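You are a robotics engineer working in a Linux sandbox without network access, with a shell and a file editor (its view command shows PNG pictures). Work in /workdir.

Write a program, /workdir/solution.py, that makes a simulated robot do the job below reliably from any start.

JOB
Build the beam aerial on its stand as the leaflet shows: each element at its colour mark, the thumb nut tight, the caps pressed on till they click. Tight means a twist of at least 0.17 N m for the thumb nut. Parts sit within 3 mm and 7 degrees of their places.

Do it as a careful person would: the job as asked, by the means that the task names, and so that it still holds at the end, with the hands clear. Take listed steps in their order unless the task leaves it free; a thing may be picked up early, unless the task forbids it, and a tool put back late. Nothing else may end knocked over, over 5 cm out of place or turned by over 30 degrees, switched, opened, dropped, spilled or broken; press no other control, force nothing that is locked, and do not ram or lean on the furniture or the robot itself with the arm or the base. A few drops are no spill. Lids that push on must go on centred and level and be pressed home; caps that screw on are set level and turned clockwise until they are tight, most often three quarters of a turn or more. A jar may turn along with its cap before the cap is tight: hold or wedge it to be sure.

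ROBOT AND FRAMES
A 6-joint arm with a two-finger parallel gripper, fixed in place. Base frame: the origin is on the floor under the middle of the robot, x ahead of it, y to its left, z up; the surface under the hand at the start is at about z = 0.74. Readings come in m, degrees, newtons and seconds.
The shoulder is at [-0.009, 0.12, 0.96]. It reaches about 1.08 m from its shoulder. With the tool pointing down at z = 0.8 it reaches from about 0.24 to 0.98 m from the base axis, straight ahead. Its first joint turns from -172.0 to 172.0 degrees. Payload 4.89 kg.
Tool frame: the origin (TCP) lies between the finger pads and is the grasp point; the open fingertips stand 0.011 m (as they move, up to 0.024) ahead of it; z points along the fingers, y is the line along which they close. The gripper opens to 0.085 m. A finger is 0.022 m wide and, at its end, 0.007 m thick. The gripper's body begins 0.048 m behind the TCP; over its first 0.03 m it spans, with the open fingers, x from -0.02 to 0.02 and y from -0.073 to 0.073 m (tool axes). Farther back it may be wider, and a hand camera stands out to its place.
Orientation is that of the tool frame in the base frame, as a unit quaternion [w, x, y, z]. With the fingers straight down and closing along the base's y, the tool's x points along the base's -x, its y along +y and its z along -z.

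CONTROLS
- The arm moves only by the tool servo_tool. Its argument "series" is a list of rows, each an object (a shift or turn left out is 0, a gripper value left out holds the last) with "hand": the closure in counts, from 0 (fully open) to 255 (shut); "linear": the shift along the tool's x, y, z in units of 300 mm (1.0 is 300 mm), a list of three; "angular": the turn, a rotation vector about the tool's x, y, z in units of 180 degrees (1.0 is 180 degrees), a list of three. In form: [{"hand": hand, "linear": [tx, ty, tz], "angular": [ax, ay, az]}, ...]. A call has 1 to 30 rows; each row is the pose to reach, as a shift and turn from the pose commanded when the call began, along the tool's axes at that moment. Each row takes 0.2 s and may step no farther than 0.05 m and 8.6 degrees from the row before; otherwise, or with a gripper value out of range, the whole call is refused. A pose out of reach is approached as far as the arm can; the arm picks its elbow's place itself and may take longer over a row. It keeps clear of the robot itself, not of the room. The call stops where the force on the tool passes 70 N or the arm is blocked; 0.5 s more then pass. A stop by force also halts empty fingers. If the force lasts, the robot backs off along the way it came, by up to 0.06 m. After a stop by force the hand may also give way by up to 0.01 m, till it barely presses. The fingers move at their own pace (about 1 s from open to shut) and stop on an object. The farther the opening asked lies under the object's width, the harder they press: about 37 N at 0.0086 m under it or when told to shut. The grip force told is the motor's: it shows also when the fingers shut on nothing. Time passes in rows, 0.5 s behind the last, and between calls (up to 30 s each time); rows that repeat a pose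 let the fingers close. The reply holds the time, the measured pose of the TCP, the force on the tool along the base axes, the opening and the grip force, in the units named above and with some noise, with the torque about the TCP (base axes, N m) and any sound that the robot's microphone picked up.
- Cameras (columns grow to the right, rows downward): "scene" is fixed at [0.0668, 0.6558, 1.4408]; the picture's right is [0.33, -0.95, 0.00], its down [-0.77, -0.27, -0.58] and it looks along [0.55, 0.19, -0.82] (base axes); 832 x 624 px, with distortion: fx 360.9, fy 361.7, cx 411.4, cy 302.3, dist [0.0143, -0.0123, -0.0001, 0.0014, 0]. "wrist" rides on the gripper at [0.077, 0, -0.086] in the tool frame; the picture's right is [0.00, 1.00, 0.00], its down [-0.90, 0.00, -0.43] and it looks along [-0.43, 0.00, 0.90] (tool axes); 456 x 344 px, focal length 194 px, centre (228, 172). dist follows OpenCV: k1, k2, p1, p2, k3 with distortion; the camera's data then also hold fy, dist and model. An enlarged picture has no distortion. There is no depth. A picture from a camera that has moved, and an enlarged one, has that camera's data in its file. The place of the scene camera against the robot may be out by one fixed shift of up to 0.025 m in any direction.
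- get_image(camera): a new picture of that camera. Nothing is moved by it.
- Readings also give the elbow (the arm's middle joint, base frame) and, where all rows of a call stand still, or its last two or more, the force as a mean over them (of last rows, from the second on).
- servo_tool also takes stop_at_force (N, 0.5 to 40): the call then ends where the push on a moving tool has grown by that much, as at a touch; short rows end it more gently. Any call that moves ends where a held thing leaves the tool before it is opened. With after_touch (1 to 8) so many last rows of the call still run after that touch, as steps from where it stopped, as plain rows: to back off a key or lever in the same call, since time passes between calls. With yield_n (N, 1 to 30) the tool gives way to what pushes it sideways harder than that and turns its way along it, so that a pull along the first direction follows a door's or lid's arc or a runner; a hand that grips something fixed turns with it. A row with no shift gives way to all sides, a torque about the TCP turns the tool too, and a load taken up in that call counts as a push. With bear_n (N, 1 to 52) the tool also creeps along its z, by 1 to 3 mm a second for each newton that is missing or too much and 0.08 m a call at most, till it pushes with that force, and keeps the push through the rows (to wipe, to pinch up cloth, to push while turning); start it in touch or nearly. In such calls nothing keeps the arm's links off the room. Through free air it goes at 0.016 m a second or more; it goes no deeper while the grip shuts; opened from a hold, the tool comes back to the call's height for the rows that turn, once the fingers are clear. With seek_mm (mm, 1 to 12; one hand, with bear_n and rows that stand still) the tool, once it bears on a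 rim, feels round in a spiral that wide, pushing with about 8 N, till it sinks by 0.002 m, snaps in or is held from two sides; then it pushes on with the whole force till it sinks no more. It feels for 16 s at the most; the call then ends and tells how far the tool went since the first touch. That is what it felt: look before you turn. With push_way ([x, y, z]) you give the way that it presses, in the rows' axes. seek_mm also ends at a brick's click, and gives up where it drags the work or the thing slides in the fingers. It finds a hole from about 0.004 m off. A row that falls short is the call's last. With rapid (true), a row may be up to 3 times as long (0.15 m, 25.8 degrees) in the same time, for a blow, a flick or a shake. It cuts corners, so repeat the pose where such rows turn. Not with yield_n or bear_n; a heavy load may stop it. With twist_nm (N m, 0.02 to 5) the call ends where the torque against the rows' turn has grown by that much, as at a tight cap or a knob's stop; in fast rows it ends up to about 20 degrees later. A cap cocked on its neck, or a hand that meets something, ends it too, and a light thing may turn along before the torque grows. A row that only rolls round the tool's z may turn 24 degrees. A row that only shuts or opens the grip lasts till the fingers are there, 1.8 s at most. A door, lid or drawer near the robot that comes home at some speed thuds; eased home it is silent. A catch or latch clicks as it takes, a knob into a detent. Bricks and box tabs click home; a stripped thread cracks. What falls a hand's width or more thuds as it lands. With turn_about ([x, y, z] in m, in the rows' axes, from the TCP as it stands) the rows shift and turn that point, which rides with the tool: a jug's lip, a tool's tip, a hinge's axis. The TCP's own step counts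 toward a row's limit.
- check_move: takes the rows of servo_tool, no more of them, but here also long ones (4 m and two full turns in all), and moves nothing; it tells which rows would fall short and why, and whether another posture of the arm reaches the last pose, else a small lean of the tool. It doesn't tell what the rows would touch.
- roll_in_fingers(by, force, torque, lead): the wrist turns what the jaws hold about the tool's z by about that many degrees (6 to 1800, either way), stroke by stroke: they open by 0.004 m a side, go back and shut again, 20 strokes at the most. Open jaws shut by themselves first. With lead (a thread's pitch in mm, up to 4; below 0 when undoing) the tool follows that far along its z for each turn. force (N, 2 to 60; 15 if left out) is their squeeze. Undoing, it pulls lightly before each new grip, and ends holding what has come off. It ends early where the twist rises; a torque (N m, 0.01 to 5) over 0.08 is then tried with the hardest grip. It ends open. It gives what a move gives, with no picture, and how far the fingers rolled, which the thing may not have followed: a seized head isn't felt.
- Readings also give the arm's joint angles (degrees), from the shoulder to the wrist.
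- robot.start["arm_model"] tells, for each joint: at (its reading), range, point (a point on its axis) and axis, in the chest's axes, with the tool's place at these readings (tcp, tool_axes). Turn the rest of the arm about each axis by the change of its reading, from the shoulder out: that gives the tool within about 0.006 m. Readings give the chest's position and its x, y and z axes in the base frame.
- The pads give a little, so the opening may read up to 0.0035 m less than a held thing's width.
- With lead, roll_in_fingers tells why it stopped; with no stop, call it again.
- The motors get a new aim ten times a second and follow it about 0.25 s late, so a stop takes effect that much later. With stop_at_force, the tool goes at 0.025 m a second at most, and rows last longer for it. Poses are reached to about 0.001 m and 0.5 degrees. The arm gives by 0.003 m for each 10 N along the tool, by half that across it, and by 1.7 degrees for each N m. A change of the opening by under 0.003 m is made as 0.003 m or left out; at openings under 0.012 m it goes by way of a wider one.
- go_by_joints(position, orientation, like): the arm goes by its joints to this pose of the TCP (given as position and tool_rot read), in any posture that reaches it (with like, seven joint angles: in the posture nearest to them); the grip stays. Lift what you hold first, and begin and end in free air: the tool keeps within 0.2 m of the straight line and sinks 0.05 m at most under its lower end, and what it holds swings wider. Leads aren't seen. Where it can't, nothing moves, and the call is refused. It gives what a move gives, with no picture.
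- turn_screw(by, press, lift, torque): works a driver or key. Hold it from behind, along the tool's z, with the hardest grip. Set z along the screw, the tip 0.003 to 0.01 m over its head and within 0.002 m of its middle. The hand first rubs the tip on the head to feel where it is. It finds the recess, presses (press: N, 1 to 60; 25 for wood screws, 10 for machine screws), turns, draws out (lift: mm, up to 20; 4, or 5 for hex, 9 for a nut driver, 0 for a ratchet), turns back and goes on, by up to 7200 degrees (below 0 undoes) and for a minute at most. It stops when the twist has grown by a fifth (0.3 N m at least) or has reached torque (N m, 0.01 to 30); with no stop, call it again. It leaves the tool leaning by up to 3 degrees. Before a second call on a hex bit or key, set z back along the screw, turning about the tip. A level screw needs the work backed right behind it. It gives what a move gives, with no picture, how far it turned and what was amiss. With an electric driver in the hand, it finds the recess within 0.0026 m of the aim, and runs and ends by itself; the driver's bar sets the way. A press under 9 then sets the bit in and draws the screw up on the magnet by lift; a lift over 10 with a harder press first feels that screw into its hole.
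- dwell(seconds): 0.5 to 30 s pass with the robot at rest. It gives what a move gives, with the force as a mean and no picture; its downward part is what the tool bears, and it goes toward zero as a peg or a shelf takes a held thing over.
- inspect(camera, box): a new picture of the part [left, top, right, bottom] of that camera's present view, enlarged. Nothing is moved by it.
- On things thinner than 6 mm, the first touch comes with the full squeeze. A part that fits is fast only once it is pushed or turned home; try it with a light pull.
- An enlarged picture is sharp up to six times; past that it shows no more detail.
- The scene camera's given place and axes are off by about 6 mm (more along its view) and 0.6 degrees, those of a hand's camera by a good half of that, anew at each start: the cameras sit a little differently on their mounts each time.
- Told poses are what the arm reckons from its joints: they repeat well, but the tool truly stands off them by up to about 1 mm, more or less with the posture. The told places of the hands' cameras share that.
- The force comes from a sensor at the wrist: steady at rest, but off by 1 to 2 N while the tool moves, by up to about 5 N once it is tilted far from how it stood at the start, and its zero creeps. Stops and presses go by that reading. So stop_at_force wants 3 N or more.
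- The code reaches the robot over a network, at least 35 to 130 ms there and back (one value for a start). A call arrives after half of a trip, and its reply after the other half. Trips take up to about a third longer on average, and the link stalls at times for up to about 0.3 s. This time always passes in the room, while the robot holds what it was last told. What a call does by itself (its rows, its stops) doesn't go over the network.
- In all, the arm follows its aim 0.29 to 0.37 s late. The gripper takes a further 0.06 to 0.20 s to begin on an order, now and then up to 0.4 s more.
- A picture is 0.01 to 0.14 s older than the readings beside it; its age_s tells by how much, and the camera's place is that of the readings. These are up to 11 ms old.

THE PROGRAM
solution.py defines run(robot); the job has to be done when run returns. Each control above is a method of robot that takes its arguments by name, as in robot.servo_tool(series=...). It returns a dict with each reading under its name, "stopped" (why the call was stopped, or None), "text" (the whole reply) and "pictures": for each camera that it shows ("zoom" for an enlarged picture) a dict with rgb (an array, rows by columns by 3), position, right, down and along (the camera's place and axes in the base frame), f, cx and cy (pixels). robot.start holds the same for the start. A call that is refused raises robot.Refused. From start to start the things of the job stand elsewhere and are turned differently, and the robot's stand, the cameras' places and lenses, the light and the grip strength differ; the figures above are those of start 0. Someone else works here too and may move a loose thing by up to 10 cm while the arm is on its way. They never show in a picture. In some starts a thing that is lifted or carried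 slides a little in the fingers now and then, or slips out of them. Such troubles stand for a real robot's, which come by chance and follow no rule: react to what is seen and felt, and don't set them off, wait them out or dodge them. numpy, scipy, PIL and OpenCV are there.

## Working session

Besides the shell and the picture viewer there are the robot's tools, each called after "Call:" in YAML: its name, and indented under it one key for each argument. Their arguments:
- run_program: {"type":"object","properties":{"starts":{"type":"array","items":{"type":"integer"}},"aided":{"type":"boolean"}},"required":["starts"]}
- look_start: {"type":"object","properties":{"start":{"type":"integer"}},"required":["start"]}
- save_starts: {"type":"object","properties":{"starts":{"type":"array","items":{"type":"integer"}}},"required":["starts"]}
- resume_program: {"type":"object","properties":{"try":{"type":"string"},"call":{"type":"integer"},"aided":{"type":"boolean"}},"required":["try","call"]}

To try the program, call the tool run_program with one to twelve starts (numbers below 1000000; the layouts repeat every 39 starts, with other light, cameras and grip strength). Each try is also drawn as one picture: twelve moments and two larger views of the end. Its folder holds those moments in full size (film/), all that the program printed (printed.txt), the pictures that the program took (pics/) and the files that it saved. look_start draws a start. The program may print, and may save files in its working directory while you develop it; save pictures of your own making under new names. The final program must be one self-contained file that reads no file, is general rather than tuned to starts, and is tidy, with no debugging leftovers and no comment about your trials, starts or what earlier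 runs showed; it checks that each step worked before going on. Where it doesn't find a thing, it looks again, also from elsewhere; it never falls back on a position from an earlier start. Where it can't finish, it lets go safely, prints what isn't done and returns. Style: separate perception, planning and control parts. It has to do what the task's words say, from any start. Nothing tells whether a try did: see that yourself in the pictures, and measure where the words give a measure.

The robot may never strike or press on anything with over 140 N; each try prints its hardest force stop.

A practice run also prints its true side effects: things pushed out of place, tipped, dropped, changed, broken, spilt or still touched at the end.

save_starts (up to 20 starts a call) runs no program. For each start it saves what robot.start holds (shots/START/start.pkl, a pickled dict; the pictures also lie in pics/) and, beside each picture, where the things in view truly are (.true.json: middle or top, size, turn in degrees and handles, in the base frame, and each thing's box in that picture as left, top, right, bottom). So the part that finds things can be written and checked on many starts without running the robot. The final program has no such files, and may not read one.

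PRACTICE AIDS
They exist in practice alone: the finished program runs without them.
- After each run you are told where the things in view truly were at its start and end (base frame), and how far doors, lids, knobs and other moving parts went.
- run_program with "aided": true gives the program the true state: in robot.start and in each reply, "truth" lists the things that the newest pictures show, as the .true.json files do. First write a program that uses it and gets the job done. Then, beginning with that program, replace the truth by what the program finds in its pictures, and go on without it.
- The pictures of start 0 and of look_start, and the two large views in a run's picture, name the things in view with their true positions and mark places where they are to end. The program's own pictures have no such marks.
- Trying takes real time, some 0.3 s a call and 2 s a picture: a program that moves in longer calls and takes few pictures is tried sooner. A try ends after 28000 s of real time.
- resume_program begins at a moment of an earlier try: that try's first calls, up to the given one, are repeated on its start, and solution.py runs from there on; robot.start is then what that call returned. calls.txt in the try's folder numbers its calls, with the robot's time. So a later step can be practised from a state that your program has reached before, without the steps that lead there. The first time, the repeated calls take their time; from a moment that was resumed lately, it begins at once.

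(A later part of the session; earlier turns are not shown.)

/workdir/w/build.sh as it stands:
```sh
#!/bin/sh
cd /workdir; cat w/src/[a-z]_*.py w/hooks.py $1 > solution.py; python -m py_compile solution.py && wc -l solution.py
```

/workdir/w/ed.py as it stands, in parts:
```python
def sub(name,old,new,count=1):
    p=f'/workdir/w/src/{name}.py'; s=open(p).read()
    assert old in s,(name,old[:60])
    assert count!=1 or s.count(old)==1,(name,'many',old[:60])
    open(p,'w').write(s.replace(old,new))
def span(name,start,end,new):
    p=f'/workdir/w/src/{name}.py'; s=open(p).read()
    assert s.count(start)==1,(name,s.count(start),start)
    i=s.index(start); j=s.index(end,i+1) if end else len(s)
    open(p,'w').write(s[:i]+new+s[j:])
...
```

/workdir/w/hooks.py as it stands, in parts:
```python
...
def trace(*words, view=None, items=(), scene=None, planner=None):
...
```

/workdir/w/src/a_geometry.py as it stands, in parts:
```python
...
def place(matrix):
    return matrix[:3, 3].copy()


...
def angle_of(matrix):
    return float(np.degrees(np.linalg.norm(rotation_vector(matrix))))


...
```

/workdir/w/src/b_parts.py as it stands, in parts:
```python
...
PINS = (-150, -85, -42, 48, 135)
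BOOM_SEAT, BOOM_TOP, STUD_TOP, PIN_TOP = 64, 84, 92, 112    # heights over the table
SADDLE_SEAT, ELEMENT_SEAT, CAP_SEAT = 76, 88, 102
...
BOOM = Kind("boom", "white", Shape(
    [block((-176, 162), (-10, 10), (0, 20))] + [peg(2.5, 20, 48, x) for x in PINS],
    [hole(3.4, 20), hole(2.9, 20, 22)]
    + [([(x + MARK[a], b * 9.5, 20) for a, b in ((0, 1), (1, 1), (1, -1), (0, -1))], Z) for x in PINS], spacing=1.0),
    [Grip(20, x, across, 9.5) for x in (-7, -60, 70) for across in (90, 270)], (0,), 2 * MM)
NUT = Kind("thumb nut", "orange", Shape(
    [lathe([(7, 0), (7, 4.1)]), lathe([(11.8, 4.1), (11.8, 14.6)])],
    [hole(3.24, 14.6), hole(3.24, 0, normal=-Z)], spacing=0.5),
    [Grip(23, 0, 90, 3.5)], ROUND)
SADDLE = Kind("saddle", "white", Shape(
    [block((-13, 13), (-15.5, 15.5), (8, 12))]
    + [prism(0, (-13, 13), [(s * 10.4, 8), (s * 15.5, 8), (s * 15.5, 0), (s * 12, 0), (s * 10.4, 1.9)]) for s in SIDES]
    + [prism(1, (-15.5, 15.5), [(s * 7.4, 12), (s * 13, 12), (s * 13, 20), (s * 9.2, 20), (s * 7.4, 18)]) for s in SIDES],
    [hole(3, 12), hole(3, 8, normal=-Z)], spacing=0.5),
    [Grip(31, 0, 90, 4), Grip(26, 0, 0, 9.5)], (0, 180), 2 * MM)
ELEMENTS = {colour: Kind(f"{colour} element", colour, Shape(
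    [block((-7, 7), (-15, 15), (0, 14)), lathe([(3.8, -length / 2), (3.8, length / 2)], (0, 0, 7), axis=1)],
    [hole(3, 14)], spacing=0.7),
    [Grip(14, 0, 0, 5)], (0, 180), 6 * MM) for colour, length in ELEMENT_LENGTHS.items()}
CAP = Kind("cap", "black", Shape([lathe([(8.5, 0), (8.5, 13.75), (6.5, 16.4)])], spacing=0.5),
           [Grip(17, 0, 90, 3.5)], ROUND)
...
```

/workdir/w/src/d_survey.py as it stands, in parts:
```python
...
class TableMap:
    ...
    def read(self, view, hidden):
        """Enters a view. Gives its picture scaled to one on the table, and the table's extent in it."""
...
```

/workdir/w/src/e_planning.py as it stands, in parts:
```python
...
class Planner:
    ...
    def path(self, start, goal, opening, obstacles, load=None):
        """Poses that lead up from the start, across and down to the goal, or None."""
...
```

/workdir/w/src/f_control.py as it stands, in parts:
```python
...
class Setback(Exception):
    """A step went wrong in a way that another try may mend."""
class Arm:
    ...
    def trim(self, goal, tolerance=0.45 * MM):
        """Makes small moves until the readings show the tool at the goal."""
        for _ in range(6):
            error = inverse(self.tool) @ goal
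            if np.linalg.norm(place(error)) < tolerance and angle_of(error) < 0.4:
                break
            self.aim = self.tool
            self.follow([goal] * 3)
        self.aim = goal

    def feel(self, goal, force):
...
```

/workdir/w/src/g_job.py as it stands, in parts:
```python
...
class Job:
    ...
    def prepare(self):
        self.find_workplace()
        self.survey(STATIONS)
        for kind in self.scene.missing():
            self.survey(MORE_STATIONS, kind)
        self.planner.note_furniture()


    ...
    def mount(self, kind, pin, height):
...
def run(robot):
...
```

```bash
cd /workdir; cat w/src/g_job.py w/hooks.py w/ed.py w/dev.py w/tt.py w/calls.py
```

```text
# =============================================================================
# The job
# =============================================================================

TABLE_GUESS = 0.74
OVERVIEW = (0.55, 0.48, 22)     # radius, height over the table and outward lean of the tool
NEAR_VIEW = (0.72, 0.38, -5)
STATIONS = [(0, NEAR_VIEW), (-28, NEAR_VIEW), (-30, OVERVIEW), (30, OVERVIEW), (28, NEAR_VIEW)]
MORE_STATIONS = [(14, (0.8, 0.33, 5)), (-14, (0.8, 0.33, 5)), (-40, (0.78, 0.33, 5)), (-45, (0.55, 0.38, -10)),
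                 (0, (0.55, 0.3, 10)), (45, (0.55, 0.38, -10)), (40, (0.78, 0.33, 5))]
CALIBRATION_VIEWS = [(0.22, 0, 0), (0.22, -65, 0), (0.22, -130, 0), (0.25, -90, 28), (0.25, 0, 25), (0.25, 90, 28),
                     (0.22, 130, 0), (0.22, 65, 0), (0.24, 0, -25), (0.35, 0, 0)]     # distance, roll, lean


class GiveUp(Exception):
    """The job can't be finished."""


class Job:
    def __init__(self, robot):
        self.arm = Arm(robot)
        self.camera = Camera(robot, self.arm)
        self.kinematics = Kinematics(robot.start)
        self.scene = self.planner = None

    # ---- getting about ----

    def station(self, azimuth, view, level):
        radius, height, lean = view
        position = np.r_[(self.kinematics.base + radius * heading(azimuth))[:2], level + height]
        return self.kinematics.tool(position, apply(turn(Z, azimuth) @ turn(Y, -lean), -Z), 0)

    def way_to(self, goal, held=None):
        load = shape_boxes(held.kind.shape).at(held.in_hand) if held else None
        return self.planner.path(self.arm.aim, goal, self.arm.opening / MM, self.planner.obstacles(held), load)

    def go(self, goal, held=None):
        path = self.way_to(goal, held)
        if path is None:
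            raise Setback("there is no clear way")
        self.arm.travel(path)

    # ---- looking round ----

    def overlook(self, azimuth):
        """Goes to the high view of the table, by a way that passes over everything on it."""
        above = self.station(bearing(place(self.arm.aim) - self.kinematics.base), OVERVIEW, TABLE_GUESS)
        self.arm.travel(self.kinematics.between(self.arm.aim, above)
                        + self.kinematics.between(above, self.station(azimuth, OVERVIEW, TABLE_GUESS)))

    def find_workplace(self):
        """Finds the stand and the leaflet, and calibrates the camera on the stand."""
        start = bearing(place(self.arm.tool) - self.kinematics.base)
        self.arm.set_jaws(85)
        for swing in (0, 35, -35, 70, -70, 105, -105):
            self.overlook(np.clip(start + swing, -140, 140))
            if (stand := find_stand(self.camera, TABLE_GUESS)) is not None:
                break
        else:
            raise GiveUp("the stand isn't to be seen")
        self.azimuth = bearing(place(stand) - self.kinematics.base)
        self.overlook(self.azimuth)
        self.take_stock(stand)
        shots = []
        for distance, roll, lean in CALIBRATION_VIEWS:
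            goal = self.kinematics.looking_at(place(stand) + 0.05 * Z, self.camera.mounting.on_tool, distance, roll, lean)
            if path := self.way_to(goal):
                self.arm.travel(path + [goal] * 3)
                shots.append((self.arm.tool, self.camera.enlarge(apply(stand, STAND.box_corners()), 0.012)))
        self.camera.mounting, stand, support = calibrate(shots, stand, self.arm.opening)
        trace("calibrated", len(shots), place(stand), bearing(stand[:3, 0]), support, self.camera.mounting.drift,
              place(self.camera.mounting.correction), self.camera.mounting.lens)
        if support < BORNE_OUT or len(shots) < 5:
            raise Setback("the stand doesn't show clearly")
        self.go(self.station(self.azimuth, OVERVIEW, self.scene.level))
        self.take_stock(stand)

    def take_stock(self, stand):
        view = self.camera.whole()
        self.scene = Scene(stand, find_leaflet(view, stand))
        self.planner = Planner(self.kinematics, self.scene)
        self.scene.map.read(view, view.silhouette(self.scene.things() + self.scene.paper()))
        trace("leaflet", view=view, items=self.scene.paper()[:1] + self.scene.things())

    def survey(self, stations, wanted=None):
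        """Scans the table from these stations; with `wanted`, only till no part of that kind is missing."""
        self.arm.set_jaws(85)
        for swing, view in stations:
            if wanted and wanted not in self.scene.missing():
                return
            if path := self.way_to(self.station(self.azimuth + swing, view, self.scene.level)):
                self.arm.travel(path)
                scan(self.camera, self.scene)

    def prepare(self):
        self.find_workplace()
        self.survey(STATIONS)
        for kind in self.scene.missing():
            self.survey(MORE_STATIONS, kind)
        self.planner.note_furniture()


    # ---- taking and leaving parts ----

    def look_again(self, part, reach=0.008, swing=6):
        """Measures a loose part from near by. One that isn't there any more is struck from the scene."""
        view = self.camera.close_up(part.kind.shape, part.pose, reach + 0.004, 0.07)
        sight = Sight(view, part.kind.shape, self.scene.near(part.pose, 0.2, part))
        where, support = locate(sight, part.pose, reach, 0 if part.kind.twins is ROUND else swing)
        trace("look", part.kind.name, (place(where) - place(part.pose)) / MM, angle_of(inverse(where) @ part.pose), support,
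              view=view, items=[(part.kind.shape, where, sight.screens)])
        if support < BORNE_OUT:
            self.scene.parts.remove(part)
            raise Setback(f"the {part.kind.name} isn't where it was")
        part.pose = where

    def take(self, part, choose):
        """Picks a part up with the grasp that `choose` gives for the scene as it is; None if it gives none."""
        for _ in range(4):
            if (grasp := choose()) is None:
                return None
            planned = part.pose
            on_part = turn(Z, grasp.twin) @ grasp.tool
            trace("grasp", part.kind.name, grasp.width, grasp.opening, grasp.cost, (planned @ on_part)[:3, 2],
                  self.kinematics.roll(planned @ on_part))
            self.arm.set_jaws(grasp.opening)
            self.go(planned @ on_part @ shift(z=-STAND_OFF))
            self.look_again(part)
            change = inverse(planned) @ part.pose
            if np.linalg.norm(place(change)) < 2 * MM and angle_of(change) < 2:
                break
        else:
            raise Setback(f"the {part.kind.name} doesn't lie still")
        tool = part.pose @ on_part
        self.arm.travel([tool @ shift(z=-0.025)])
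        self.arm.trim(self.arm.aim, 0.7 * MM)
        if self.arm.feel(tool, 6):
            self.arm.travel([tool @ shift(z=-STAND_OFF)])
            raise Setback(f"the fingers met something on their way to the {part.kind.name}")
        self.arm.set_jaws(0)
        part.in_hand = inverse(grasp.tool)
        self.arm.rise(STAND_OFF)
        self.check_hold(part)
        return grasp

    def check_hold(self, part):
        """Measures how a part sits between the pads."""
        view = self.camera.close_up(part.kind.shape, self.arm.tool @ part.in_hand, 0.01, 0.06)
        found, support = locate_in_hand(Sight(view, part.kind.shape), part.in_hand, 4 * MM, 4)
        change = inverse(part.in_hand) @ found
        trace("hold", part.kind.name, (place(found) - place(part.in_hand)) / MM, np.degrees(rotation_vector(found @ inverse(part.in_hand))), support,
              self.arm.opening, view=view, items=[(part.kind.shape, view.tool @ found)])
        part.in_hand = found

    # ---- building ----

    def seat(self, pin, height):
        boom = self.scene.boom()
        return (boom.pose if boom else self.scene.stand @ shift(z=BOOM_SEAT * MM)) @ shift(pin * MM, 0, (height - BOOM_SEAT) * MM)

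    def sight_seat(self, part, seat):
        """Measures, from over it, where the stand or the boom on it is now."""
        boom = self.scene.boom()
        shape, where = (BOOM.shape, boom.pose) if boom else (STAND, self.scene.stand)
        picture = self.camera.enlarge(apply(seat, [(x, y, 0) for x in (-0.05, 0.05) for y in (-0.03, 0.03)]), 0.005)
        view = View(picture, self.camera.mounting, self.arm.opening)
        screens = [(other.kind.shape, other.pose) for other in self.scene.parts if other.mounted and other is not boom]
        sight = Sight(view, shape, screens + [(part.kind.shape, view.tool @ part.in_hand)])
        found, support = locate(sight, where, 3 * MM, 1.0, 0.7 * MM)
        move = found @ inverse(where)
        trace("seat", (place(move @ seat) - place(seat)) / MM, np.degrees(rotation_vector(move))[2], support, view=view, items=[(shape, found, sight.screens)])
        if not boom:
            self.scene.stand = found
        for other in self.scene.parts:
            if other.mounted:
                other.pose = move @ other.pose
        return move @ seat

    def mount(self, kind, pin, height):
        part = min(self.scene.loose(kind), key=lambda p: flat_distance(place(p.pose), self.kinematics.base))
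        grasp = self.take(part, lambda: self.planner.direct(part, self.seat(pin, height)))
        if grasp is None:
            trace("no direct grasp", kind.name)
            return
        seat, _ = self.planner.placing(kind, inverse(part.in_hand), grasp.opening, self.seat(pin, height), self.planner.obstacles(part))
        hover = (PIN_TOP + 13 - height) * MM
        self.go(shift(z=hover) @ seat @ inverse(part.in_hand), part)
        self.check_hold(part)
        seat = self.sight_seat(part, seat)
        tool = seat @ inverse(part.in_hand)
        entry = ((STUD_TOP if pin == 0 else PIN_TOP) - height + 3) * MM
        self.arm.travel([shift(z=entry) @ tool])
        self.arm.trim(self.arm.aim)
        trace("trimmed", (place(self.arm.tool) - place(self.arm.aim)) / MM)
        touched = self.arm.feel(shift(z=-2 * MM if kind not in ELEMENTS.values() else 4 * MM) @ tool, 6)
        trace("down", kind.name, touched, (place(self.arm.tool) - place(tool)) / MM, self.arm.force)
        if kind is NUT:
            for _ in range(4):
                self.arm.roll(by=1800, force=25, torque=0.25, lead=1.0)
                trace("rolled", (place(self.arm.tool) - place(tool)) / MM, self.arm.reply["text"][-300:])
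                if self.arm.reply["stopped"]:
                    break
        if kind is CAP:
            for force in (10, 20):
                touched = self.arm.feel(shift(z=-4 * MM) @ tool, force)
                trace("pressed", kind.name, touched, (place(self.arm.tool) - place(tool)) / MM, self.arm.force)
        self.arm.set_jaws(grasp.opening)
        part.pose, part.mounted, part.in_hand = seat, True, None
        self.arm.rise(STAND_OFF)
        view = self.camera.close_up(kind.shape, seat, 0.015, 0.06)
        sight = Sight(view, kind.shape, self.scene.near(seat, 0.1, part))
        found, support = locate(sight, seat, 2 * MM, 0 if kind.twins is ROUND else 2, 3 * MM)
        trace("mounted", kind.name, (place(found) - place(seat)) / MM, support, view=view, items=[(kind.shape, found, sight.screens)])


def run(robot):
    job = Job(robot)
    job.prepare()
    trace("scene", scene=job.scene, planner=job.planner)
    job.mount(BOOM, 0, BOOM_SEAT)
    job.mount(NUT, 0, BOOM_TOP)
    for pin in PINS:
        job.mount(SADDLE, pin, SADDLE_SEAT)
    for pin, kind in zip(PINS, ELEMENTS.values()):
        job.mount(kind, pin, ELEMENT_SEAT)
    for pin in PINS:
        job.mount(CAP, pin, CAP_SEAT)


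# ---- development only ----
import pickle as _pickle, time as _time, traceback as _tb
np.set_printoptions(suppress=True, precision=4, linewidth=200)
_log = None; _count = [0]; _calls = []
def _overlay(v, items):
    im = cv2.resize(v.rgb[:, :, ::-1], None, fx=1.5, fy=1.5, interpolation=cv2.INTER_CUBIC)
    for it in items:
        shape, T = it[:2]
        s = Sight(v, shape, list(it[2]) if len(it) > 2 else []); C = inverse(v.pose) @ T
        pts, tg, n, tr = s.match(C, 2)
        if not len(pts): continue
        px = v.pixels(apply(C, pts)); m = np.abs(((px - tg) * n).sum(1))
        for u, ok in zip(px, (tr > 0.3) & (m < 1.3)):
            cv2.circle(im, tuple(np.round((u + 0.5) * 1.5 - 0.5).astype(int).tolist()), 0, (0, 255, 0) if ok else (0, 0, 255), -1)
    return im
def trace(*words, view=None, items=(), scene=None, planner=None):
    text = " ".join(f"{w:.3f}" if isinstance(w, float) else str(w) for w in words)
    if view is not None:
        _count[0] += 1
        im = _overlay(view, items); cv2.putText(im, f"{_count[0]} " + text[:70], (4, 16), 0, 0.5, (0, 255, 255), 1)
        cv2.imwrite(f"t{_count[0]:03d}.jpg", im); text += f" <t{_count[0]:03d}>"
    if scene is not None:
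        _pickle.dump(dict(stand=scene.stand, leaflet=scene.leaflet, parts=[(p.kind.name, p.pose, p.mounted) for p in scene.parts], seen=scene.map.seen, bare=scene.map.bare, points=scene.map.points[0, 0], furniture=[(b.frames, b.halves) for b in planner.furniture]), open(words[0] + ".pkl", "wb"))
        text += " missing " + str([k.name for k in scene.missing()]) + f" n={len(scene.parts)}"
    if _log: _log.write(text + "\n"); _log.flush()
class _Recorder:
    def __init__(s, robot): s.r = robot; s.start = robot.start; s.Refused = robot.Refused; _calls.append(("start", {}, robot.start))
    def __getattr__(s, name):
        def call(**kw):
            r = getattr(s.r, name)(**kw); _calls.append((name, kw, r))
            if name not in ("inspect", "get_image"):
                known = ("time_s", "position", "tool_rot", "ft_", "opening", "grip_force", "joint", "elbow", "chest")
                rest = " | ".join(l for l in r["text"].splitlines() if l.strip() and not l.startswith(known + ("mean force",)))
                o = {k: v for k, v in kw.items() if k != "series"}
                hand = kw.get("series", [{}])[0].get("hand", "")
                if o or rest or hand != "" or r["stopped"]:
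                    _log.write(f"   #{len(_calls)-1} t={r['time_s']} {name} {len(kw.get('series', []))} {o} h={hand} p={r['position']} f={r['ft_force']} tq={r['ft_torque']} op={r['opening']} g={r['grip_force']} {rest[:400]}\n")
            return r
        return call
_run = run
def run(robot):
    global _log
    _log = open("log.txt", "w"); t = _time.time()
    try: _run(_Recorder(robot))
    except Exception: _log.write(_tb.format_exc()); print(_tb.format_exc()[-600:])
    finally:
        _log.write(f"real {_time.time()-t:.0f}s cpu {_time.process_time():.0f}s calls {len(_calls)}\n"); _log.flush()
        _pickle.dump(_calls, open("calls.pkl", "wb"))
def sub(name,old,new,count=1):
    p=f'/workdir/w/src/{name}.py'; s=open(p).read()
    assert old in s,(name,old[:60])
    assert count!=1 or s.count(old)==1,(name,'many',old[:60])
    open(p,'w').write(s.replace(old,new))
def span(name,start,end,new):
    p=f'/workdir/w/src/{name}.py'; s=open(p).read()
    assert s.count(start)==1,(name,s.count(start),start)
    i=s.index(start); j=s.index(end,i+1) if end else len(s)
    open(p,'w').write(s[:i]+new+s[j:])
def add(name,new):
    open(f'/workdir/w/src/{name}.py','a').write(new)
import glob,pickle,sys,time
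def trace(*a,**k): pass
for f in sorted(glob.glob('/workdir/w/src/[a-z]_*.py')): exec(compile(open(f).read(),f,'exec'))
np.set_printoptions(suppress=True,precision=4,linewidth=170)
def load(run,name='shots.pkl'): return pickle.load(open(f'/workdir/runs/{run}/{name}','rb'))
def tile(ims,n,name='/workdir/w/v.png'):
    ims=list(ims)
    while len(ims)%n: ims.append(np.zeros_like(ims[0]))
    cv2.imwrite(name,np.vstack([np.hstack(ims[i:i+n]) for i in range(0,len(ims),n)]))
def overlay(v,items,sc=1):
    im=cv2.resize(v.rgb[:,:,::-1],None,fx=sc,fy=sc,interpolation=cv2.INTER_CUBIC)
    for it in items:
        shape,T=it[:2]
        s=Sight(v,shape,list(it[2]) if len(it)>2 else []); C=inverse(v.pose)@T
        pts,tg,n,tr=s.match(C,2); px=v.pixels(apply(C,pts)); m=np.abs(((px-tg)*n).sum(1))
        for u,ok in zip(px,(tr>0.3)&(m<1.3)): cv2.circle(im,tuple(np.round((u+0.5)*sc-0.5).astype(int).tolist()),0 if sc==1 else 1,(0,255,0) if ok else (0,0,255),-1)
    return im
def session(run):
    c=load(run,'calls.pkl'); sc=load(run,'scene.pkl'); tool=None; shots=[]; op={}; n=0
    for i,(name,kw,r) in enumerate(c):
        if 'position' in r: tool=pose(r['position'],Rotation.from_quat(np.roll(r['tool_rot'],-1)).as_matrix()); o=r['opening']
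        op[i]=o
        if name=='get_image': n+=1
        if name=='inspect' and n==2 and c[i-1][0]=='servo_tool': shots.append((tool,r['pictures']['zoom']))
    m,stand,s=calibrate(shots,sc['stand'],0.085)
    def view(i): return View(list(c[i][2]['pictures'].values())[-1] if c[i][0]!='inspect' else c[i][2]['pictures']['zoom'],m,op[i])
    return c,sc,view
def truth(c,i,name): return [t for t in c[i][2].get('truth',[]) if name in t['name']]
import sys,cv2,numpy as np
run=sys.argv[1]; ids=[]
for a in sys.argv[3:]:
    ids+= list(range(int(a.split('-')[0]),int(a.split('-')[-1])+1))
ims=[cv2.imread(f'/workdir/runs/{run}/t{i:03d}.jpg') for i in ids]; ims=[i for i in ims if i is not None]; n=int(sys.argv[2])
while len(ims)%n: ims.append(np.zeros_like(ims[0]))
im=np.vstack([np.hstack(ims[i:i+n]) for i in range(0,len(ims),n)])
if im.shape[1]>2100: im=cv2.resize(im,None,fx=2100/im.shape[1],fy=2100/im.shape[1],interpolation=cv2.INTER_AREA)
cv2.imwrite('/workdir/w/v.png',im)
import pickle,sys,numpy as np
c=pickle.load(open(f'/workdir/runs/{sys.argv[1]}/calls.pkl','rb'))
name=sys.argv[4] if len(sys.argv)>4 else None
for i in range(int(sys.argv[2]),min(len(c),int(sys.argv[3])+1)):
    r=c[i][2]; kw=c[i][1]; s=kw.get('series',[])
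    print(i,c[i][0][:7],len(s),np.round(np.array(s[-1]['linear'])*300,1) if s else '',s[0].get('hand','') if s else '',r.get('time_s'),r.get('position'),r.get('ft_force'),r.get('opening'),(r.get('stopped') or '')[:50],[(t['centre'],t['yaw'],t['tilt']) for t in r.get('truth',[]) if name and name in t['name']])
```

View /workdir/start0/pics/000_scene.png

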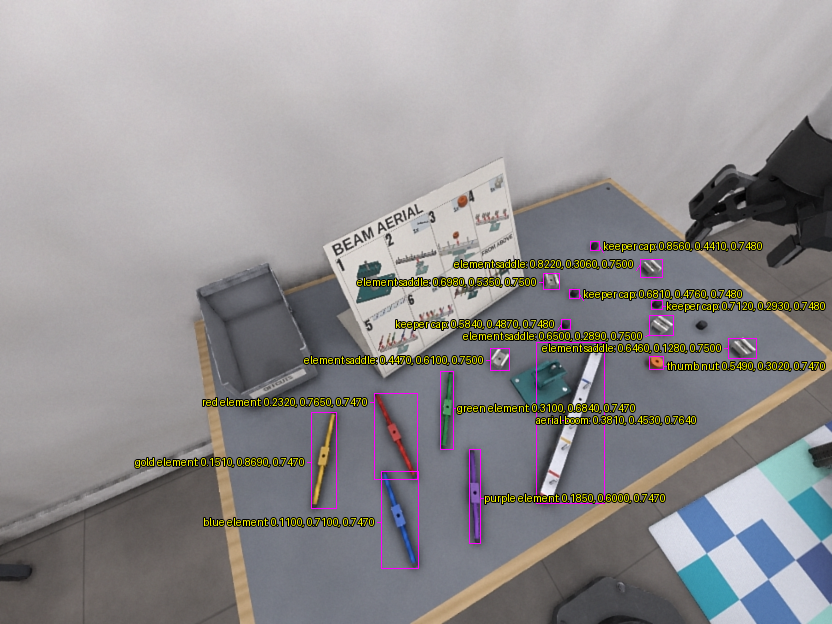

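```bash
cd /workdir; cat runs/011_start78/log.txt | cut -c1-260 | sed -n 1,140p
```

```text
   #1 t=1.2 servo_tool 3 {} h=1 p=[0.4038, 0.4934, 1.0396] f=[0.4, -0.1, -0.1] tq=[0.02, 0.05, 0.0] op=0.0853 g=0.0 
leaflet <t001>
calibrated 10 [0.4207 0.5201 0.74  ] -45.034 0.762 [ 0.001   0.0019 -0.0006] [0.0017 0.0016 0.0073] 0.998
leaflet <t002>
   #30 t=60.8 servo_tool 3 {} h=1 p=[0.3714, 0.453, 1.2217] f=[0.1, 0.9, -0.8] tq=[-0.15, -0.03, 0.02] op=0.0853 g=0.0 
recognise boom [0.3875 0.452  0.74  ] 0.890 <t003>
recognise red element [0.232  0.7656 0.74  ] 0.940 <t004>
recognise gold element [0.1511 0.8701 0.74  ] 0.940 <t005>
recognise green element [0.3105 0.6852 0.74  ] 0.910 <t006>
recognise blue element [0.1097 0.7114 0.74  ] 0.900 <t007>
recognise purple element [0.1843 0.6004 0.74  ] 0.760 <t008>
recognise thumb nut [0.5488 0.3021 0.74  ] 0.800 <t009>
recognise saddle [0.6981 0.5349 0.74  ] 0.800 <t010>
recognise saddle [0.6459 0.1281 0.74  ] 0.830 <t011>
recognise saddle [0.6502 0.2888 0.74  ] 0.830 <t012>
recognise saddle [0.4471 0.6107 0.74  ] 0.760 <t013>
recognise saddle [0.8221 0.3053 0.74  ] 0.900 <t014>
recognise saddle [0.6503 0.2886 0.74  ] 0.830 <t015>
recognise saddle [0.8221 0.3053 0.74  ] 0.820 <t016>
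recognise saddle [0.2018 1.0545 0.74  ] 0.320 <t017>
recognise cap [0.283 0.967 0.74 ] 0.180 <t018>
recognise cap [0.6826 0.2009 0.74  ] 0.830 <t019>
recognise cap [0.857  0.4409 0.74  ] 0.780 <t020>
recognise cap [0.7117 0.2926 0.74  ] 0.820 <t021>
recognise cap [0.6808 0.4764 0.74  ] 0.670 <t022>
recognise cap [0.5837 0.4875 0.74  ] 0.710 <t023>
recognise cap [0.6375 0.141  0.74  ] 0.180 <t024>
recognise cap [0.6433 0.3018 0.74  ] 0.140 <t025>
recognise cap [0.2533 0.7765 0.74  ] 0.170 <t026>
scene missing [] n=17
grasp boom 20 30 2.314 [ 0.2033 -0.0435 -0.9781] 56.991
   #65 t=90.0 servo_tool 3 {} h=164 p=[0.1425, 0.7157, 1.1206] f=[0.4, 0.1, 1.2] tq=[0.0, 0.03, 0.01] op=0.0299 g=0.0 
look boom [0.1415 0.0032 0.0562] 0.036 0.884 <t027>
   #69 t=101.6 servo_tool 13 {'stop_at_force': 6} h= p=[0.3783, 0.455, 0.7759] f=[-0.2, 0.5, 0.6] tq=[-0.1, -0.03, 0.01] op=0.0299 g=0.1 
   #70 t=103.3 servo_tool 3 {} h=255 p=[0.3782, 0.4549, 0.7753] f=[0.3, 0.5, 0.8] tq=[-0.09, 0.05, 0.0] op=0.0201 g=36.9 
hold boom [ 0.1842 -0.0088 -0.4624] [-0.0184 -0.1593 -0.0987] 0.848 0.020 <t028>
hold boom [-0.0863  0.0243  0.026 ] [-0.0088 -0.0398 -0.0342] 0.886 0.020 <t029>
seat [ 0.0082  0.3426 -0.1031] -0.063 0.921 <t030>
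trimmed [-0.9928  0.1563  0.4598]
   #83 t=122.1 servo_tool 17 {'stop_at_force': 6} h= p=[0.4133, 0.5269, 0.8388] f=[0.1, 1.1, 1.2] tq=[-0.14, -0.01, -0.02] op=0.0201 g=36.0 stopped in row 17: the force on the tool changed by as much as was asked; the commanded pose now lies on the row's line,
down boom True [-0.6928 -0.2437  0.1598] [0.1 1.1 1.2]
   #84 t=123.6 servo_tool 3 {} h=164 p=[0.4133, 0.5268, 0.8388] f=[-0.1, 0.9, 1.0] tq=[-0.12, 0.01, -0.01] op=0.0309 g=0.0 
mounted boom [-0.7435  0.0086  0.5912] 0.930 <t031>
grasp thumb nut 23 33 0.001 [ 0.  0. -1.] 3.232
   #87 t=126.8 servo_tool 3 {} h=155 p=[0.4132, 0.5269, 0.8841] f=[-0.7, 0.4, 0.3] tq=[-0.06, -0.11, -0.01] op=0.0337 g=0.1 
look thumb nut [0.1557 0.0012 0.0189] 0.000 0.628 <t032>
   #96 t=144.9 servo_tool 13 {'stop_at_force': 6} h= p=[0.5486, 0.3023, 0.7674] f=[0.3, 1.1, 1.0] tq=[-0.15, 0.04, 0.02] op=0.0337 g=0.0 
   #97 t=146.5 servo_tool 3 {} h=255 p=[0.5489, 0.3012, 0.7674] f=[0.0, 0.6, 0.8] tq=[-0.09, -0.01, 0.02] op=0.0248 g=36.5 
hold thumb nut [ 0.7783  0.026  -1.4597] [ 0.0037  2.2404 -0.0005] 0.826 0.025 <t033>
hold thumb nut [-0.0628 -0.0247  0.0629] [-0.0013 -0.1273  0.0002] 0.810 0.025 <t034>
seat [-0.6737 -0.0736  0.1743] 0.059 0.730 <t035>
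trimmed [ 0.747  -0.4695 -0.1014]
   #115 t=168.9 servo_tool 7 {'stop_at_force': 6} h= p=[0.4203, 0.5197, 0.8575] f=[0.7, -0.3, 0.6] tq=[0.02, 0.1, 0.04] op=0.0231 g=37.0 stopped in row 5: the force on the tool changed by as much as was asked; the commanded pose now lies on the row's line, as 
down thumb nut True [ 0.447  -0.4695  7.5986] [ 0.7 -0.3  0.6]
   #116 t=233.1 roll_in_fingers 0 {'by': 1800, 'force': 25, 'torque': 0.25, 'lead': 1.0} h= p=[0.4207, 0.5191, 0.8558] f=[-0.6, 0.4, 1.3] tq=[-0.07, -0.09, 0.0] op=0.0354 g=0.1 fingers rolled: 1050.0 | strokes: 7
rolled [ 0.847  -1.0695  5.8986] 5, 0.07, 0.91]
ft_torque: [-0.07, -0.09, 0.0]
opening: 0.0354
grip_force: 0.1
joint angles: [43.1, 28.2, 0.0, 99.6, 129.6, 90.5, 148.3]
elbow: [0.2019, 0.1419, 1.3349]
chest position: [-0.0, -0.0, 0.96]
chest axes: [[1.0, 0.0, 0.0], [0.0, 1.0, 0.0], [0.0, 0.0, 1.0]]
fingers rolled: 1050.0
strokes: 7
   #117 t=296.3 roll_in_fingers 0 {'by': 1800, 'force': 25, 'torque': 0.25, 'lead': 1.0} h= p=[0.4199, 0.5199, 0.8537] f=[0.0, -0.3, 0.7] tq=[0.03, -0.01, 0.02] op=0.0354 g=0.1 fingers rolled: 900.0 | strokes: 6
rolled [ 0.047  -0.2695  3.7986] 5, -0.21, 0.46]
ft_torque: [0.03, -0.01, 0.02]
opening: 0.0354
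grip_force: 0.1
joint angles: [43.3, 28.5, 0.0, 99.4, 129.4, 90.7, 148.5]
elbow: [0.2031, 0.1439, 1.3341]
chest position: [-0.0, -0.0, 0.96]
chest axes: [[1.0, 0.0, 0.0], [0.0, 1.0, 0.0], [0.0, 0.0, 1.0]]
fingers rolled: 900.0
strokes: 6
   #118 t=330.7 roll_in_fingers 0 {'by': 1800, 'force': 25, 'torque': 0.25, 'lead': 1.0} h= p=[0.4201, 0.5201, 0.8535] f=[-0.1, 0.3, 0.1] tq=[-0.06, -0.04, 0.0] op=0.0354 g=0.0 fingers rolled: 205.0 | strokes: 4 | stopped: the twist at the wrist rose to the to
rolled [ 0.247  -0.0695  3.5986] 354
grip_force: 0.0
joint angles: [43.4, 28.5, 0.0, 99.4, 129.5, 90.9, 17.8]
elbow: [0.2028, 0.145, 1.3331]
chest position: [-0.0, -0.0, 0.96]
chest axes: [[1.0, 0.0, 0.0], [0.0, 1.0, 0.0], [0.0, 0.0, 1.0]]
fingers rolled: 205.0
strokes: 4
stopped: the twist at the wrist rose to the torque asked for
   #119 t=331.9 servo_tool 3 {} h=155 p=[0.4201, 0.5201, 0.8535] f=[-0.1, 0.3, 0.0] tq=[-0.07, -0.04, 0.0] op=0.0323 g=0.0 
mounted thumb nut [-0.3624 -0.4025  1.6314] 0.791 <t036>
grasp saddle 26 36 0.082 [ 0.  0. -1.] -41.458
   #122 t=335.2 servo_tool 3 {} h=146 p=[0.4199, 0.52, 0.8982] f=[-0.2, -0.1, -0.5] tq=[0.0, -0.05, 0.0] op=0.0364 g=0.1 
look saddle [0.3904 0.5187 0.0924] 0.009 0.809 <t037>
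   #127 t=346.6 servo_tool 13 {'stop_at_force': 6} h= p=[0.647, 0.1281, 0.7729] f=[0.1, 0.5, 0.4] tq=[-0.08, 0.01, 0.03] op=0.0364 g=0.0 
   #128 t=348.3 servo_tool 3 {} h=255 p=[0.647, 0.1281, 0.7731] f=[0.1, 0.1, 0.6] tq=[-0.04, 0.06, 0.04] op=0.0258 g=36.4 
hold saddle [ 0.1067 -0.04    0.1823] [ 0.0571 -0.0144 -0.1418] 0.596 0.026 <t038>
hold saddle [-0.0119  0.0341  0.0069] [ 0.043  -0.0765 -0.0347] 0.600 0.026 <t039>
seat [-0.3826 -0.3467  0.0763] 0.039 0.610 <t040>
trimmed [0.3176 0.2043 0.0173]
   #138 t=366.1 servo_tool 21 {'stop_at_force': 6} h= p=[0.314, 0.6262, 0.8492] f=[-0.4, -0.1, 4.8] tq=[-0.09, 0.0, 0.04] op=0.0258 g=36.8 
down saddle False [ 0.2176  0.0043 -0.1827] [-0.4 -0.1  4.8]
   #139 t=367.7 servo_tool 3 {} h=146 p=[0.3139, 0.6262, 0.8473] f=[0.0, 1.2, 0.9] tq=[-0.18, -0.01, 0.03] op=0.036 g=0.1 
mounted saddle [-0.301   0.6597  0.384 ] 0.863 <t041>
grasp saddle 26 36 0.082 [ 0.  0. -1.] -42.487
   #142 t=370.9 servo_tool 3 {} h=146 p=[0.3138, 0.6262, 0.8925] f=[-0.5, -0.4, -1.0] tq=[0.06, -0.08, 0.01] op=0.036 g=0.1 
look saddle [0.0289 0.6166 0.0682] 0.146 0.853 <t042>
   #152 t=388.2 servo_tool 13 {'stop_at_force': 6} h= p=[0.6505, 0.2894, 0.7731] f=[-0.3, -0.4, 1.0] tq=[0.04, -0.05, 0.02] op=0.036 g=0.0 
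   #153 t=389.9 servo_tool 3 {} h=255 p=[0.6506, 0.2894, 0.7731] f=[0.2, 0.2, 0.5] tq=[-0.03, 0.01, 0.02] op=0.0258 g=36.8 
hold saddle [ 0.0174 -0.0059 -0.2029] [ 0.0113 -0.1139  0.024 ] 0.605 0.026 <t043>
hold saddle [ 0.0435 -0.     -0.0284] [0.0094 0.0181 0.0137] 0.524 0.026 <t044>
seat [ 0.0814  0.0481 -0.0302] -0.026 0.699 <t045>
trimmed [-0.0712  0.2068  0.1679]
   #163 t=406.6 servo_tool 21 {'stop_at_force': 6} h= p=[0.3595, 0.5802, 0.849] f=[-0.6, 0.0, 4.7] tq=[-0.04, -0.02, 0.03] op=0.0258 g=36.9 
down saddle False [-0.2712 -0.0932  0.0679] [-0.6  0.   4.7]
   #164 t=408.7 servo_tool 3 {} h=146 p=[0.3594, 0.5801, 0.849] f=[-0.3, 0.5, 0.5] tq=[-0.07, -0.05, 0.03] op=0.036 g=0.0 
mounted saddle [-0.0262 -0.6152  0.2943] 0.837 <t046>
grasp saddle 31 41 0.374 [ 0.  0. -1.] -25.942
   #167 t=412.2 servo_tool 3 {} h=130 p=[0.3595, 0.5801, 0.8916] f=[0.4, -0.2, -1.5] tq=[0.02, 0.03, 0.0] op=0.0422 g=0.0 
look saddle [-0.0981 -0.1916  0.0789] 0.072 0.828 <t047>
   #171 t=420.1 servo_tool 13 {'stop_at_force': 6} h= p=[0.4471, 0.6106, 0.7667] f=[-0.7, -0.2, 0.7] tq=[0.03, -0.11, 0.03] op=0.0422 g=0.0 
   #172 t=421.7 servo_tool 3 {} h=255 p=[0.4471, 0.6107, 0.7668] f=[-0.2, -0.2, 0.3] tq=[0.02, -0.05, 0.03] op=0.0309 g=36.8 
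hold saddle [ 0.1928  0.0874 -0.3848] [-0.0096 -0.1495  0.017 ] 0.689 0.031 <t048>
hold saddle [ 0.2432 -0.0724  1.298 ] [ 0.0088  0.3398 -0.0004] 0.670 0.031 <t049>
seat [0.4123 0.3161 0.0747] -0.028 0.915 <t050>
trimmed [0.4428 0.3352 0.8965]
   #185 t=441.6 servo_tool 21 {'stop_at_force': 6} h= p=[0.3897, 0.5507, 0.8442] f=[0.0, 0.1, 3.3] tq=[-0.1, -0.02, 0.03] op=0.0309 g=36.9 
down saddle False [-0.5578  0.3345 -0.0766] [0.  0.1 3.3]
   #186 t=443.2 servo_tool 3 {} h=130 p=[0.3896, 0.5509, 0.8432] f=[-0.3, 0.2, 0.6] tq=[-0.04, -0.06, 0.04] op=0.0411 g=0.0 
mounted saddle [-0.2696  0.3589  0.0264] 0.792 <t051>
grasp saddle 26 36 0.035 [ 0.  0. -1.] -27.204
   #192 t=450.4 servo_tool 3 {} h=146 p=[0.3907, 0.5506, 0.886] f=[-0.4, -0.2, 0.7] tq=[0.01, -0.08, 0.03] op=0.0364 g=0.1 
look saddle [-0.3526  0.5945  0.0248] 0.098 0.855 <t052>
Traceback (most recent call last):
  File "solution.py", line 1453, in run
    try: _run(_Recorder(robot))
         ~~~~^^^^^^^^^^^^^^^^^^
  File "solution.py", line 1403, in run
    job.mount(SADDLE, pin, SADDLE_SEAT)
    ~~~~~~~~~^^^^^^^^^^^^^^^^^^^^^^^^^^
  File "solution.py", line 1361, in mount
    grasp = self.take(part, lambda: self.planner.direct(part, self.seat(pin, height)))
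  File "solution.py", line 1315, in take
```

```bash
cd /workdir; tail -8 runs/011_start78/log.txt | cut -c1-300; python - <<'E'
import sys; sys.path.insert(0,'w')
from ed import *
sub('f_control','''            if np.linalg.norm(place(error)) < tolerance and angle_of(error) < 0.4:
                break
''','''            if np.linalg.norm(place(error)) < tolerance and angle_of(error) < 0.4:
                break
            if np.linalg.norm(self.force) > 12:
                self.aim = self.tool
                raise Setback("the hand is pressing on something")
''')
span('g_job','def run(robot):',None,'''def run(robot):
    job = Job(robot)
    job.prepare()
    trace("scene", scene=job.scene, planner=job.planner)
    steps = [(BOOM, 0, BOOM_SEAT), (NUT, 0, BOOM_TOP)] + [(SADDLE, pin, SADDLE_SEAT) for pin in PINS]
    steps += [(kind, pin, ELEMENT_SEAT) for pin, kind in zip(PINS, ELEMENTS.values())] + [(CAP, pin, CAP_SEAT) for pin in PINS]
    for step in steps:
        try:
            job.mount(*step)
        except Setback as s:
            trace("SETBACK", s)
''')
E
cat >> w/hooks.py <<'E'
E
python - <<'E'
p='/workdir/w/hooks.py'; s=open(p).read()
s=s.replace('furniture=[(b.frames, b.halves) for b in planner.furniture])','furniture=[(b.frames, b.halves) for b in planner.furniture], mounting=mounting and vars(mounting))').replace('scene=None, planner=None):','scene=None, planner=None, mounting=None):')
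open(p,'w').write(s)
E
sed -i 's/trace("scene", scene=job.scene, planner=job.planner)/trace("scene", scene=job.scene, planner=job.planner, mounting=job.camera.mounting)/' w/src/g_job.py; sh w/build.sh
```

```text
    r = getattr(s.r, name)(**kw); _calls.append((name, kw, r))
    return self._answer()
           ~~~~~~~~~~~~^^
Refused: row 4 steps farther than a row can; nothing moved
real 142s cpu 18s calls 196
1459 solution.py
```

Call:
run_program:
  starts: [78]
  aided: true

```text
start 78: the program ran to its end; ended at 739 s after 386 calls; force stops 0; side effects: none; picture: runs/012_start78/film.png
truly, at the start (base frame, m): aerial boom middle [0.381, 0.453, 0.764], turned -12.0 degrees; element saddle middle [0.447, 0.61, 0.75], turned -107.0 degrees; red element middle [0.232, 0.765, 0.747], turned -44.0 degrees; element saddle middle [0.822, 0.306, 0.75], turned 130.0 degrees; gold element middle [0.151, 0.869, 0.747], turned 105.0 degrees; element saddle middle [0.65, 0.289, 0.75], turned -33.0 degrees; green element middle [0.31, 0.684, 0.747], turned -79.0 degrees; element saddle middle [0.646, 0.128, 0.75], turned -49.0 degrees; blue element middle [0.11, 0.71, 0.747], turned -48.0 degrees; element saddle middle [0.698, 0.535, 0.75], turned -68.0 degrees; purple element middle [0.184, 0.6, 0.747], turned -73.0 degrees; thumb nut middle [0.549, 0.302, 0.747], turned 133.0 degrees; keeper cap middle [0.584, 0.487, 0.748], turned -60.0 degrees; keeper cap middle [0.68, 0.476, 0.748], turned -75.0 degrees; keeper cap middle [0.711, 0.293, 0.748], turned 145.0 degrees; keeper cap middle [0.856, 0.441, 0.748], turned 91.0 degrees
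truly, at the end (base frame, m): aerial boom middle [0.384, 0.472, 0.757], turned -15.0 degrees; element saddle middle [0.348, 0.571, 0.762], turned 119.0 degrees; red element middle [0.312, 0.623, 0.759], turned -49.0 degrees; element saddle middle [0.53, 0.518, 0.753], turned -65.0 degrees; gold element middle [0.356, 0.576, 0.779], turned 135.0 degrees; element saddle middle [0.357, 0.584, 0.75], turned -59.0 degrees; green element middle [0.31, 0.684, 0.747], turned -79.0 degrees; element saddle middle [0.316, 0.626, 0.75], turned -48.0 degrees; blue element middle [0.501, 0.476, 0.76], turned -7.0 degrees; element saddle middle [0.528, 0.367, 0.75], turned 142.0 degrees; purple element middle [0.513, 0.386, 0.758], turned 134.0 degrees; thumb nut middle [0.421, 0.52, 0.831], turned 168.0 degrees; keeper cap middle [0.491, 0.455, 0.749], turned 51.0 degrees; keeper cap middle [0.421, 0.385, 0.748], turned 179.0 degrees; keeper cap middle [0.364, 0.546, 0.748], turned 49.0 degrees; keeper cap middle [0.856, 0.441, 0.748], turned 91.0 degrees
```

```bash
cd /workdir; grep -v recognise runs/012_start78/log.txt | cut -c1-220 | sed -n 1,50p; python w/calls.py 012_start78 64 84 boom | cut -c1-220
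```

```text
   #1 t=1.2 servo_tool 3 {} h=1 p=[0.4038, 0.4934, 1.0396] f=[0.0, -0.1, 0.1] tq=[0.01, 0.0, 0.0] op=0.0853 g=0.0 
leaflet <t001>
calibrated 10 [0.4207 0.5201 0.74  ] -45.029 0.761 [ 0.001   0.0019 -0.0006] [0.0017 0.0017 0.0072] 0.998
leaflet <t002>
   #30 t=60.7 servo_tool 3 {} h=1 p=[0.3717, 0.4533, 1.2215] f=[0.1, 0.3, -0.7] tq=[-0.08, -0.04, 0.03] op=0.0853 g=0.0 
scene missing [] n=17
grasp boom 20 30 2.314 [ 0.2033 -0.0434 -0.9781] 56.974
   #68 t=90.9 servo_tool 3 {} h=164 p=[0.1427, 0.7157, 1.1204] f=[-0.1, 0.2, 0.5] tq=[-0.03, -0.01, 0.02] op=0.0299 g=0.1 
look boom [0.4073 0.0294 0.0481] 0.022 0.887 <t030>
   #72 t=102.5 servo_tool 13 {'stop_at_force': 6} h= p=[0.3779, 0.4541, 0.7754] f=[-0.2, -0.1, 0.6] tq=[-0.03, -0.02, 0.02] op=0.0299 g=0.0 
   #73 t=104.1 servo_tool 3 {} h=255 p=[0.3779, 0.454, 0.7753] f=[0.5, 0.8, 1.1] tq=[-0.11, 0.09, 0.0] op=0.0201 g=36.5 
hold boom [-0.257   0.0016 -0.0412] [-0.0023  0.0335 -0.0607] 0.849 0.020 <t031>
   #76 t=107.5 servo_tool 13 {} h= p=[0.3854, 0.4689, 0.8999] f=[0.0, 0.3, 0.3] tq=[-0.08, -0.02, 0.01] op=0.0 g=28.5 stopped in row 5: the held thing left the tool; the commanded pose is now the measured one
SETBACK the arm was stopped on its way: stopped in row 5: the held thing left the tool; the commanded pose is now the measured one
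grasp thumb nut 23 33 0.001 [ 0.  0. -1.] 3.230
   #77 t=109.5 servo_tool 3 {} h=155 p=[0.3855, 0.4689, 0.8999] f=[-0.2, 0.0, 0.3] tq=[-0.02, -0.05, 0.02] op=0.0326 g=0.0 
look thumb nut [0.4975 0.4624 0.0201] 0.000 0.597 <t032>
   #81 t=119.2 servo_tool 13 {'stop_at_force': 6} h= p=[0.5489, 0.3028, 0.7664] f=[0.5, 0.7, 0.1] tq=[-0.11, 0.06, 0.02] op=0.0326 g=0.0 
   #82 t=120.9 servo_tool 3 {} h=255 p=[0.5488, 0.3028, 0.7664] f=[0.0, 0.8, 0.3] tq=[-0.11, -0.01, 0.01] op=0.0248 g=36.6 
hold thumb nut [ 1.2364  0.0262 -2.3476] [-0.0154  0.309   0.0012] 0.770 0.025 <t033>
hold thumb nut [-0.2071  0.0075  0.2394] [-0.02   -0.1296  0.001 ] 0.833 0.025 <t034>
seat [-0.0254  0.1557  0.0989] -0.060 0.751 <t035>
trimmed [ 0.0604 -0.0979  0.3767]
   #89 t=129.1 servo_tool 7 {'stop_at_force': 6} h= p=[0.4211, 0.5206, 0.8568] f=[0.0, -0.3, 0.6] tq=[0.0, -0.03, 0.01] op=0.0245 g=37.0 stopped in row 4: the force on the tool changed by as much as was asked; the comman
down thumb nut True [-0.2396 -0.2979  7.5767] [ 0.  -0.3  0.6]
   #90 t=194.9 roll_in_fingers 0 {'by': 1800, 'force': 25, 'torque': 0.25, 'lead': 1.0} h= p=[0.4204, 0.52, 0.8546] f=[0.5, -0.3, -0.5] tq=[0.03, 0.07, 0.01] op=0.0371 g=0.0 fingers rolled: 1050.0 | strokes: 7
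rolled [-0.9396 -0.8979  5.3767] , -0.25, -0.42]
ft_torque: [0.03, 0.07, 0.01]
opening: 0.0371
grip_force: 0.0
joint angles: [43.0, 28.9, 0.0, 98.0, 126.8, 89.9, 148.0]
elbow: [0.2049, 0.1449, 1.3319]
chest position: [-0.0, -0.0, 0.96]
chest axes: [[1.0, 0.0, 0.0], [0.0, 1.0, 0.0], [0.0, 0.0, 1.0]]
fingers rolled: 1050.0
strokes: 7
   #91 t=257.5 roll_in_fingers 0 {'by': 1800, 'force': 25, 'torque': 0.25, 'lead': 1.0} h= p=[0.4203, 0.5199, 0.8511] f=[-0.7, -0.3, -0.4] tq=[0.04, -0.1, 0.02] op=0.0354 g=0.1 fingers rolled: 900.0 | strokes: 6
rolled [-1.0396 -0.9979  1.8767] 4, -0.21, -0.29]
ft_torque: [0.04, -0.1, 0.02]
opening: 0.0354
grip_force: 0.1
joint angles: [43.3, 29.4, 0.0, 97.7, 126.5, 90.7, 148.8]
elbow: [0.2071, 0.1481, 1.3299]
chest position: [-0.0, -0.0, 0.96]
chest axes: [[1.0, 0.0, 0.0], [0.0, 1.0, 0.0], [0.0, 0.0, 1.0]]
fingers rolled: 900.0
strokes: 6
   #92 t=291.6 roll_in_fingers 0 {'by': 1800, 'force': 25, 'torque': 0.25, 'lead': 1.0} h= p=[0.4204, 0.5203, 0.8507] f=[-0.2, 0.4, 0.5] tq=[-0.06, -0.03, 0.01] op=0.0354 g=0.1 fingers rolled: 204.0 | strokes: 4 | stoppe
rolled [-0.9396 -0.5979  1.4767] 354
grip_force: 0.1
64 servo_t 21 [ 375.   388.9 -103. ]  85.3 [0.1033, 0.5487, 1.2202] [0.7, 0.2, -0.5] 0.0853  [([0.381, 0.453, 0.764], -12.0, 0)]
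65 get_ima 0   None None None None  [([0.381, 0.453, 0.764], -12.0, 0)]
66 servo_t 12 [-122.1    8.4  156.2]  88.6 [0.1427, 0.7157, 1.1203] [-0.3, 0.4, 1.0] 0.0853  [([0.381, 0.453, 0.764], -12.0, 0)]
67 get_ima 0   None None None None  [([0.381, 0.453, 0.764], -12.0, 0)]
68 servo_t 3 [ 0. -0.  0.] 164 90.9 [0.1427, 0.7157, 1.1204] [-0.1, 0.2, 0.5] 0.0299  [([0.381, 0.453, 0.764], -12.0, 0)]
69 servo_t 30 [ 155.6 -287.1  319.9]  97.6 [0.3681, 0.4564, 0.8193] [-0.6, 0.8, 0.6] 0.0299  [([0.381, 0.453, 0.764], -12.0, 0)]
70 inspect 0   None None None None  [([0.381, 0.453, 0.764], -12.0, 0)]
71 servo_t 3 [-0.4  0.1 20. ]  99.2 [0.373, 0.4549, 0.8001] [0.1, 0.6, 0.3] 0.0299  [([0.381, 0.453, 0.764], -12.0, 0)]
72 servo_t 13 [ 0.  0. 25.]  102.5 [0.3779, 0.4541, 0.7754] [-0.2, -0.1, 0.6] 0.0299  [([0.381, 0.453, 0.764], -12.0, 0)]
73 servo_t 3 [0. 0. 0.] 255 104.1 [0.3779, 0.454, 0.7753] [0.5, 0.8, 1.1] 0.0201  [([0.381, 0.453, 0.764], -12.0, 0)]
74 servo_t 5 [ -9.4   0.  -44. ]  105.8 [0.378, 0.4543, 0.8205] [0.4, 1.4, -1.8] 0.0201  [([0.381, 0.453, 0.809], -12.0, 0)]
75 inspect 0   None None None None  [([0.381, 0.453, 0.809], -12.0, 0)]
76 servo_t 13 [-35.5  79.1 -74.1]  107.5 [0.3854, 0.4689, 0.8999] [0.0, 0.3, 0.3] 0.0 stopped in row 5: the held thing left the tool; th [([0.385, 0.474, 0.758], -14.0, 68)]
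77 servo_t 3 [-0.  0. -0.] 155 109.5 [0.3855, 0.4689, 0.8999] [-0.2, 0.0, 0.3] 0.0326  [([0.385, 0.474, 0.758], -14.0, 68)]
78 servo_t 22 [-186.2 -105.3  128.1]  114.6 [0.5486, 0.3022, 0.8122] [-0.1, -0.1, 0.0] 0.0326  [([0.385, 0.474, 0.758], -14.0, 68)]
79 inspect 0   None None None None  [([0.385, 0.474, 0.758], -14.0, 68)]
80 servo_t 3 [-0.6  0.3 20. ]  115.9 [0.5488, 0.3025, 0.792] [-0.4, -0.1, 0.2] 0.0326  [([0.385, 0.474, 0.758], -14.0, 68)]
81 servo_t 13 [ 0.  0. 25.]  119.2 [0.5489, 0.3028, 0.7664] [0.5, 0.7, 0.1] 0.0326  [([0.385, 0.474, 0.758], -14.0, 68)]
82 servo_t 3 [0. 0. 0.] 255 120.9 [0.5488, 0.3028, 0.7664] [0.0, 0.8, 0.3] 0.0248  [([0.385, 0.474, 0.758], -14.0, 68)]
83 servo_t 5 [  0.   0. -45.]  122.5 [0.5493, 0.3026, 0.8122] [0.0, 0.1, -0.5] 0.0248  [([0.385, 0.474, 0.758], -14.0, 68)]
84 inspect 0   None None None None  [([0.385, 0.474, 0.758], -14.0, 68)]
```

```bash
cd /workdir; python - <<'E'
import sys; sys.path.insert(0,'w')
from ed import *
sub('g_job','''            trace("SETBACK", s)
''','''            trace("SETBACK", s)
            if step[0] in (BOOM, NUT):
                return
''')
sub('g_job','''self.arm.reply["text"][-300:])''','''self.arm.reply["stopped"])''')
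E
sh w/build.sh
```

```text
1461 solution.py
```

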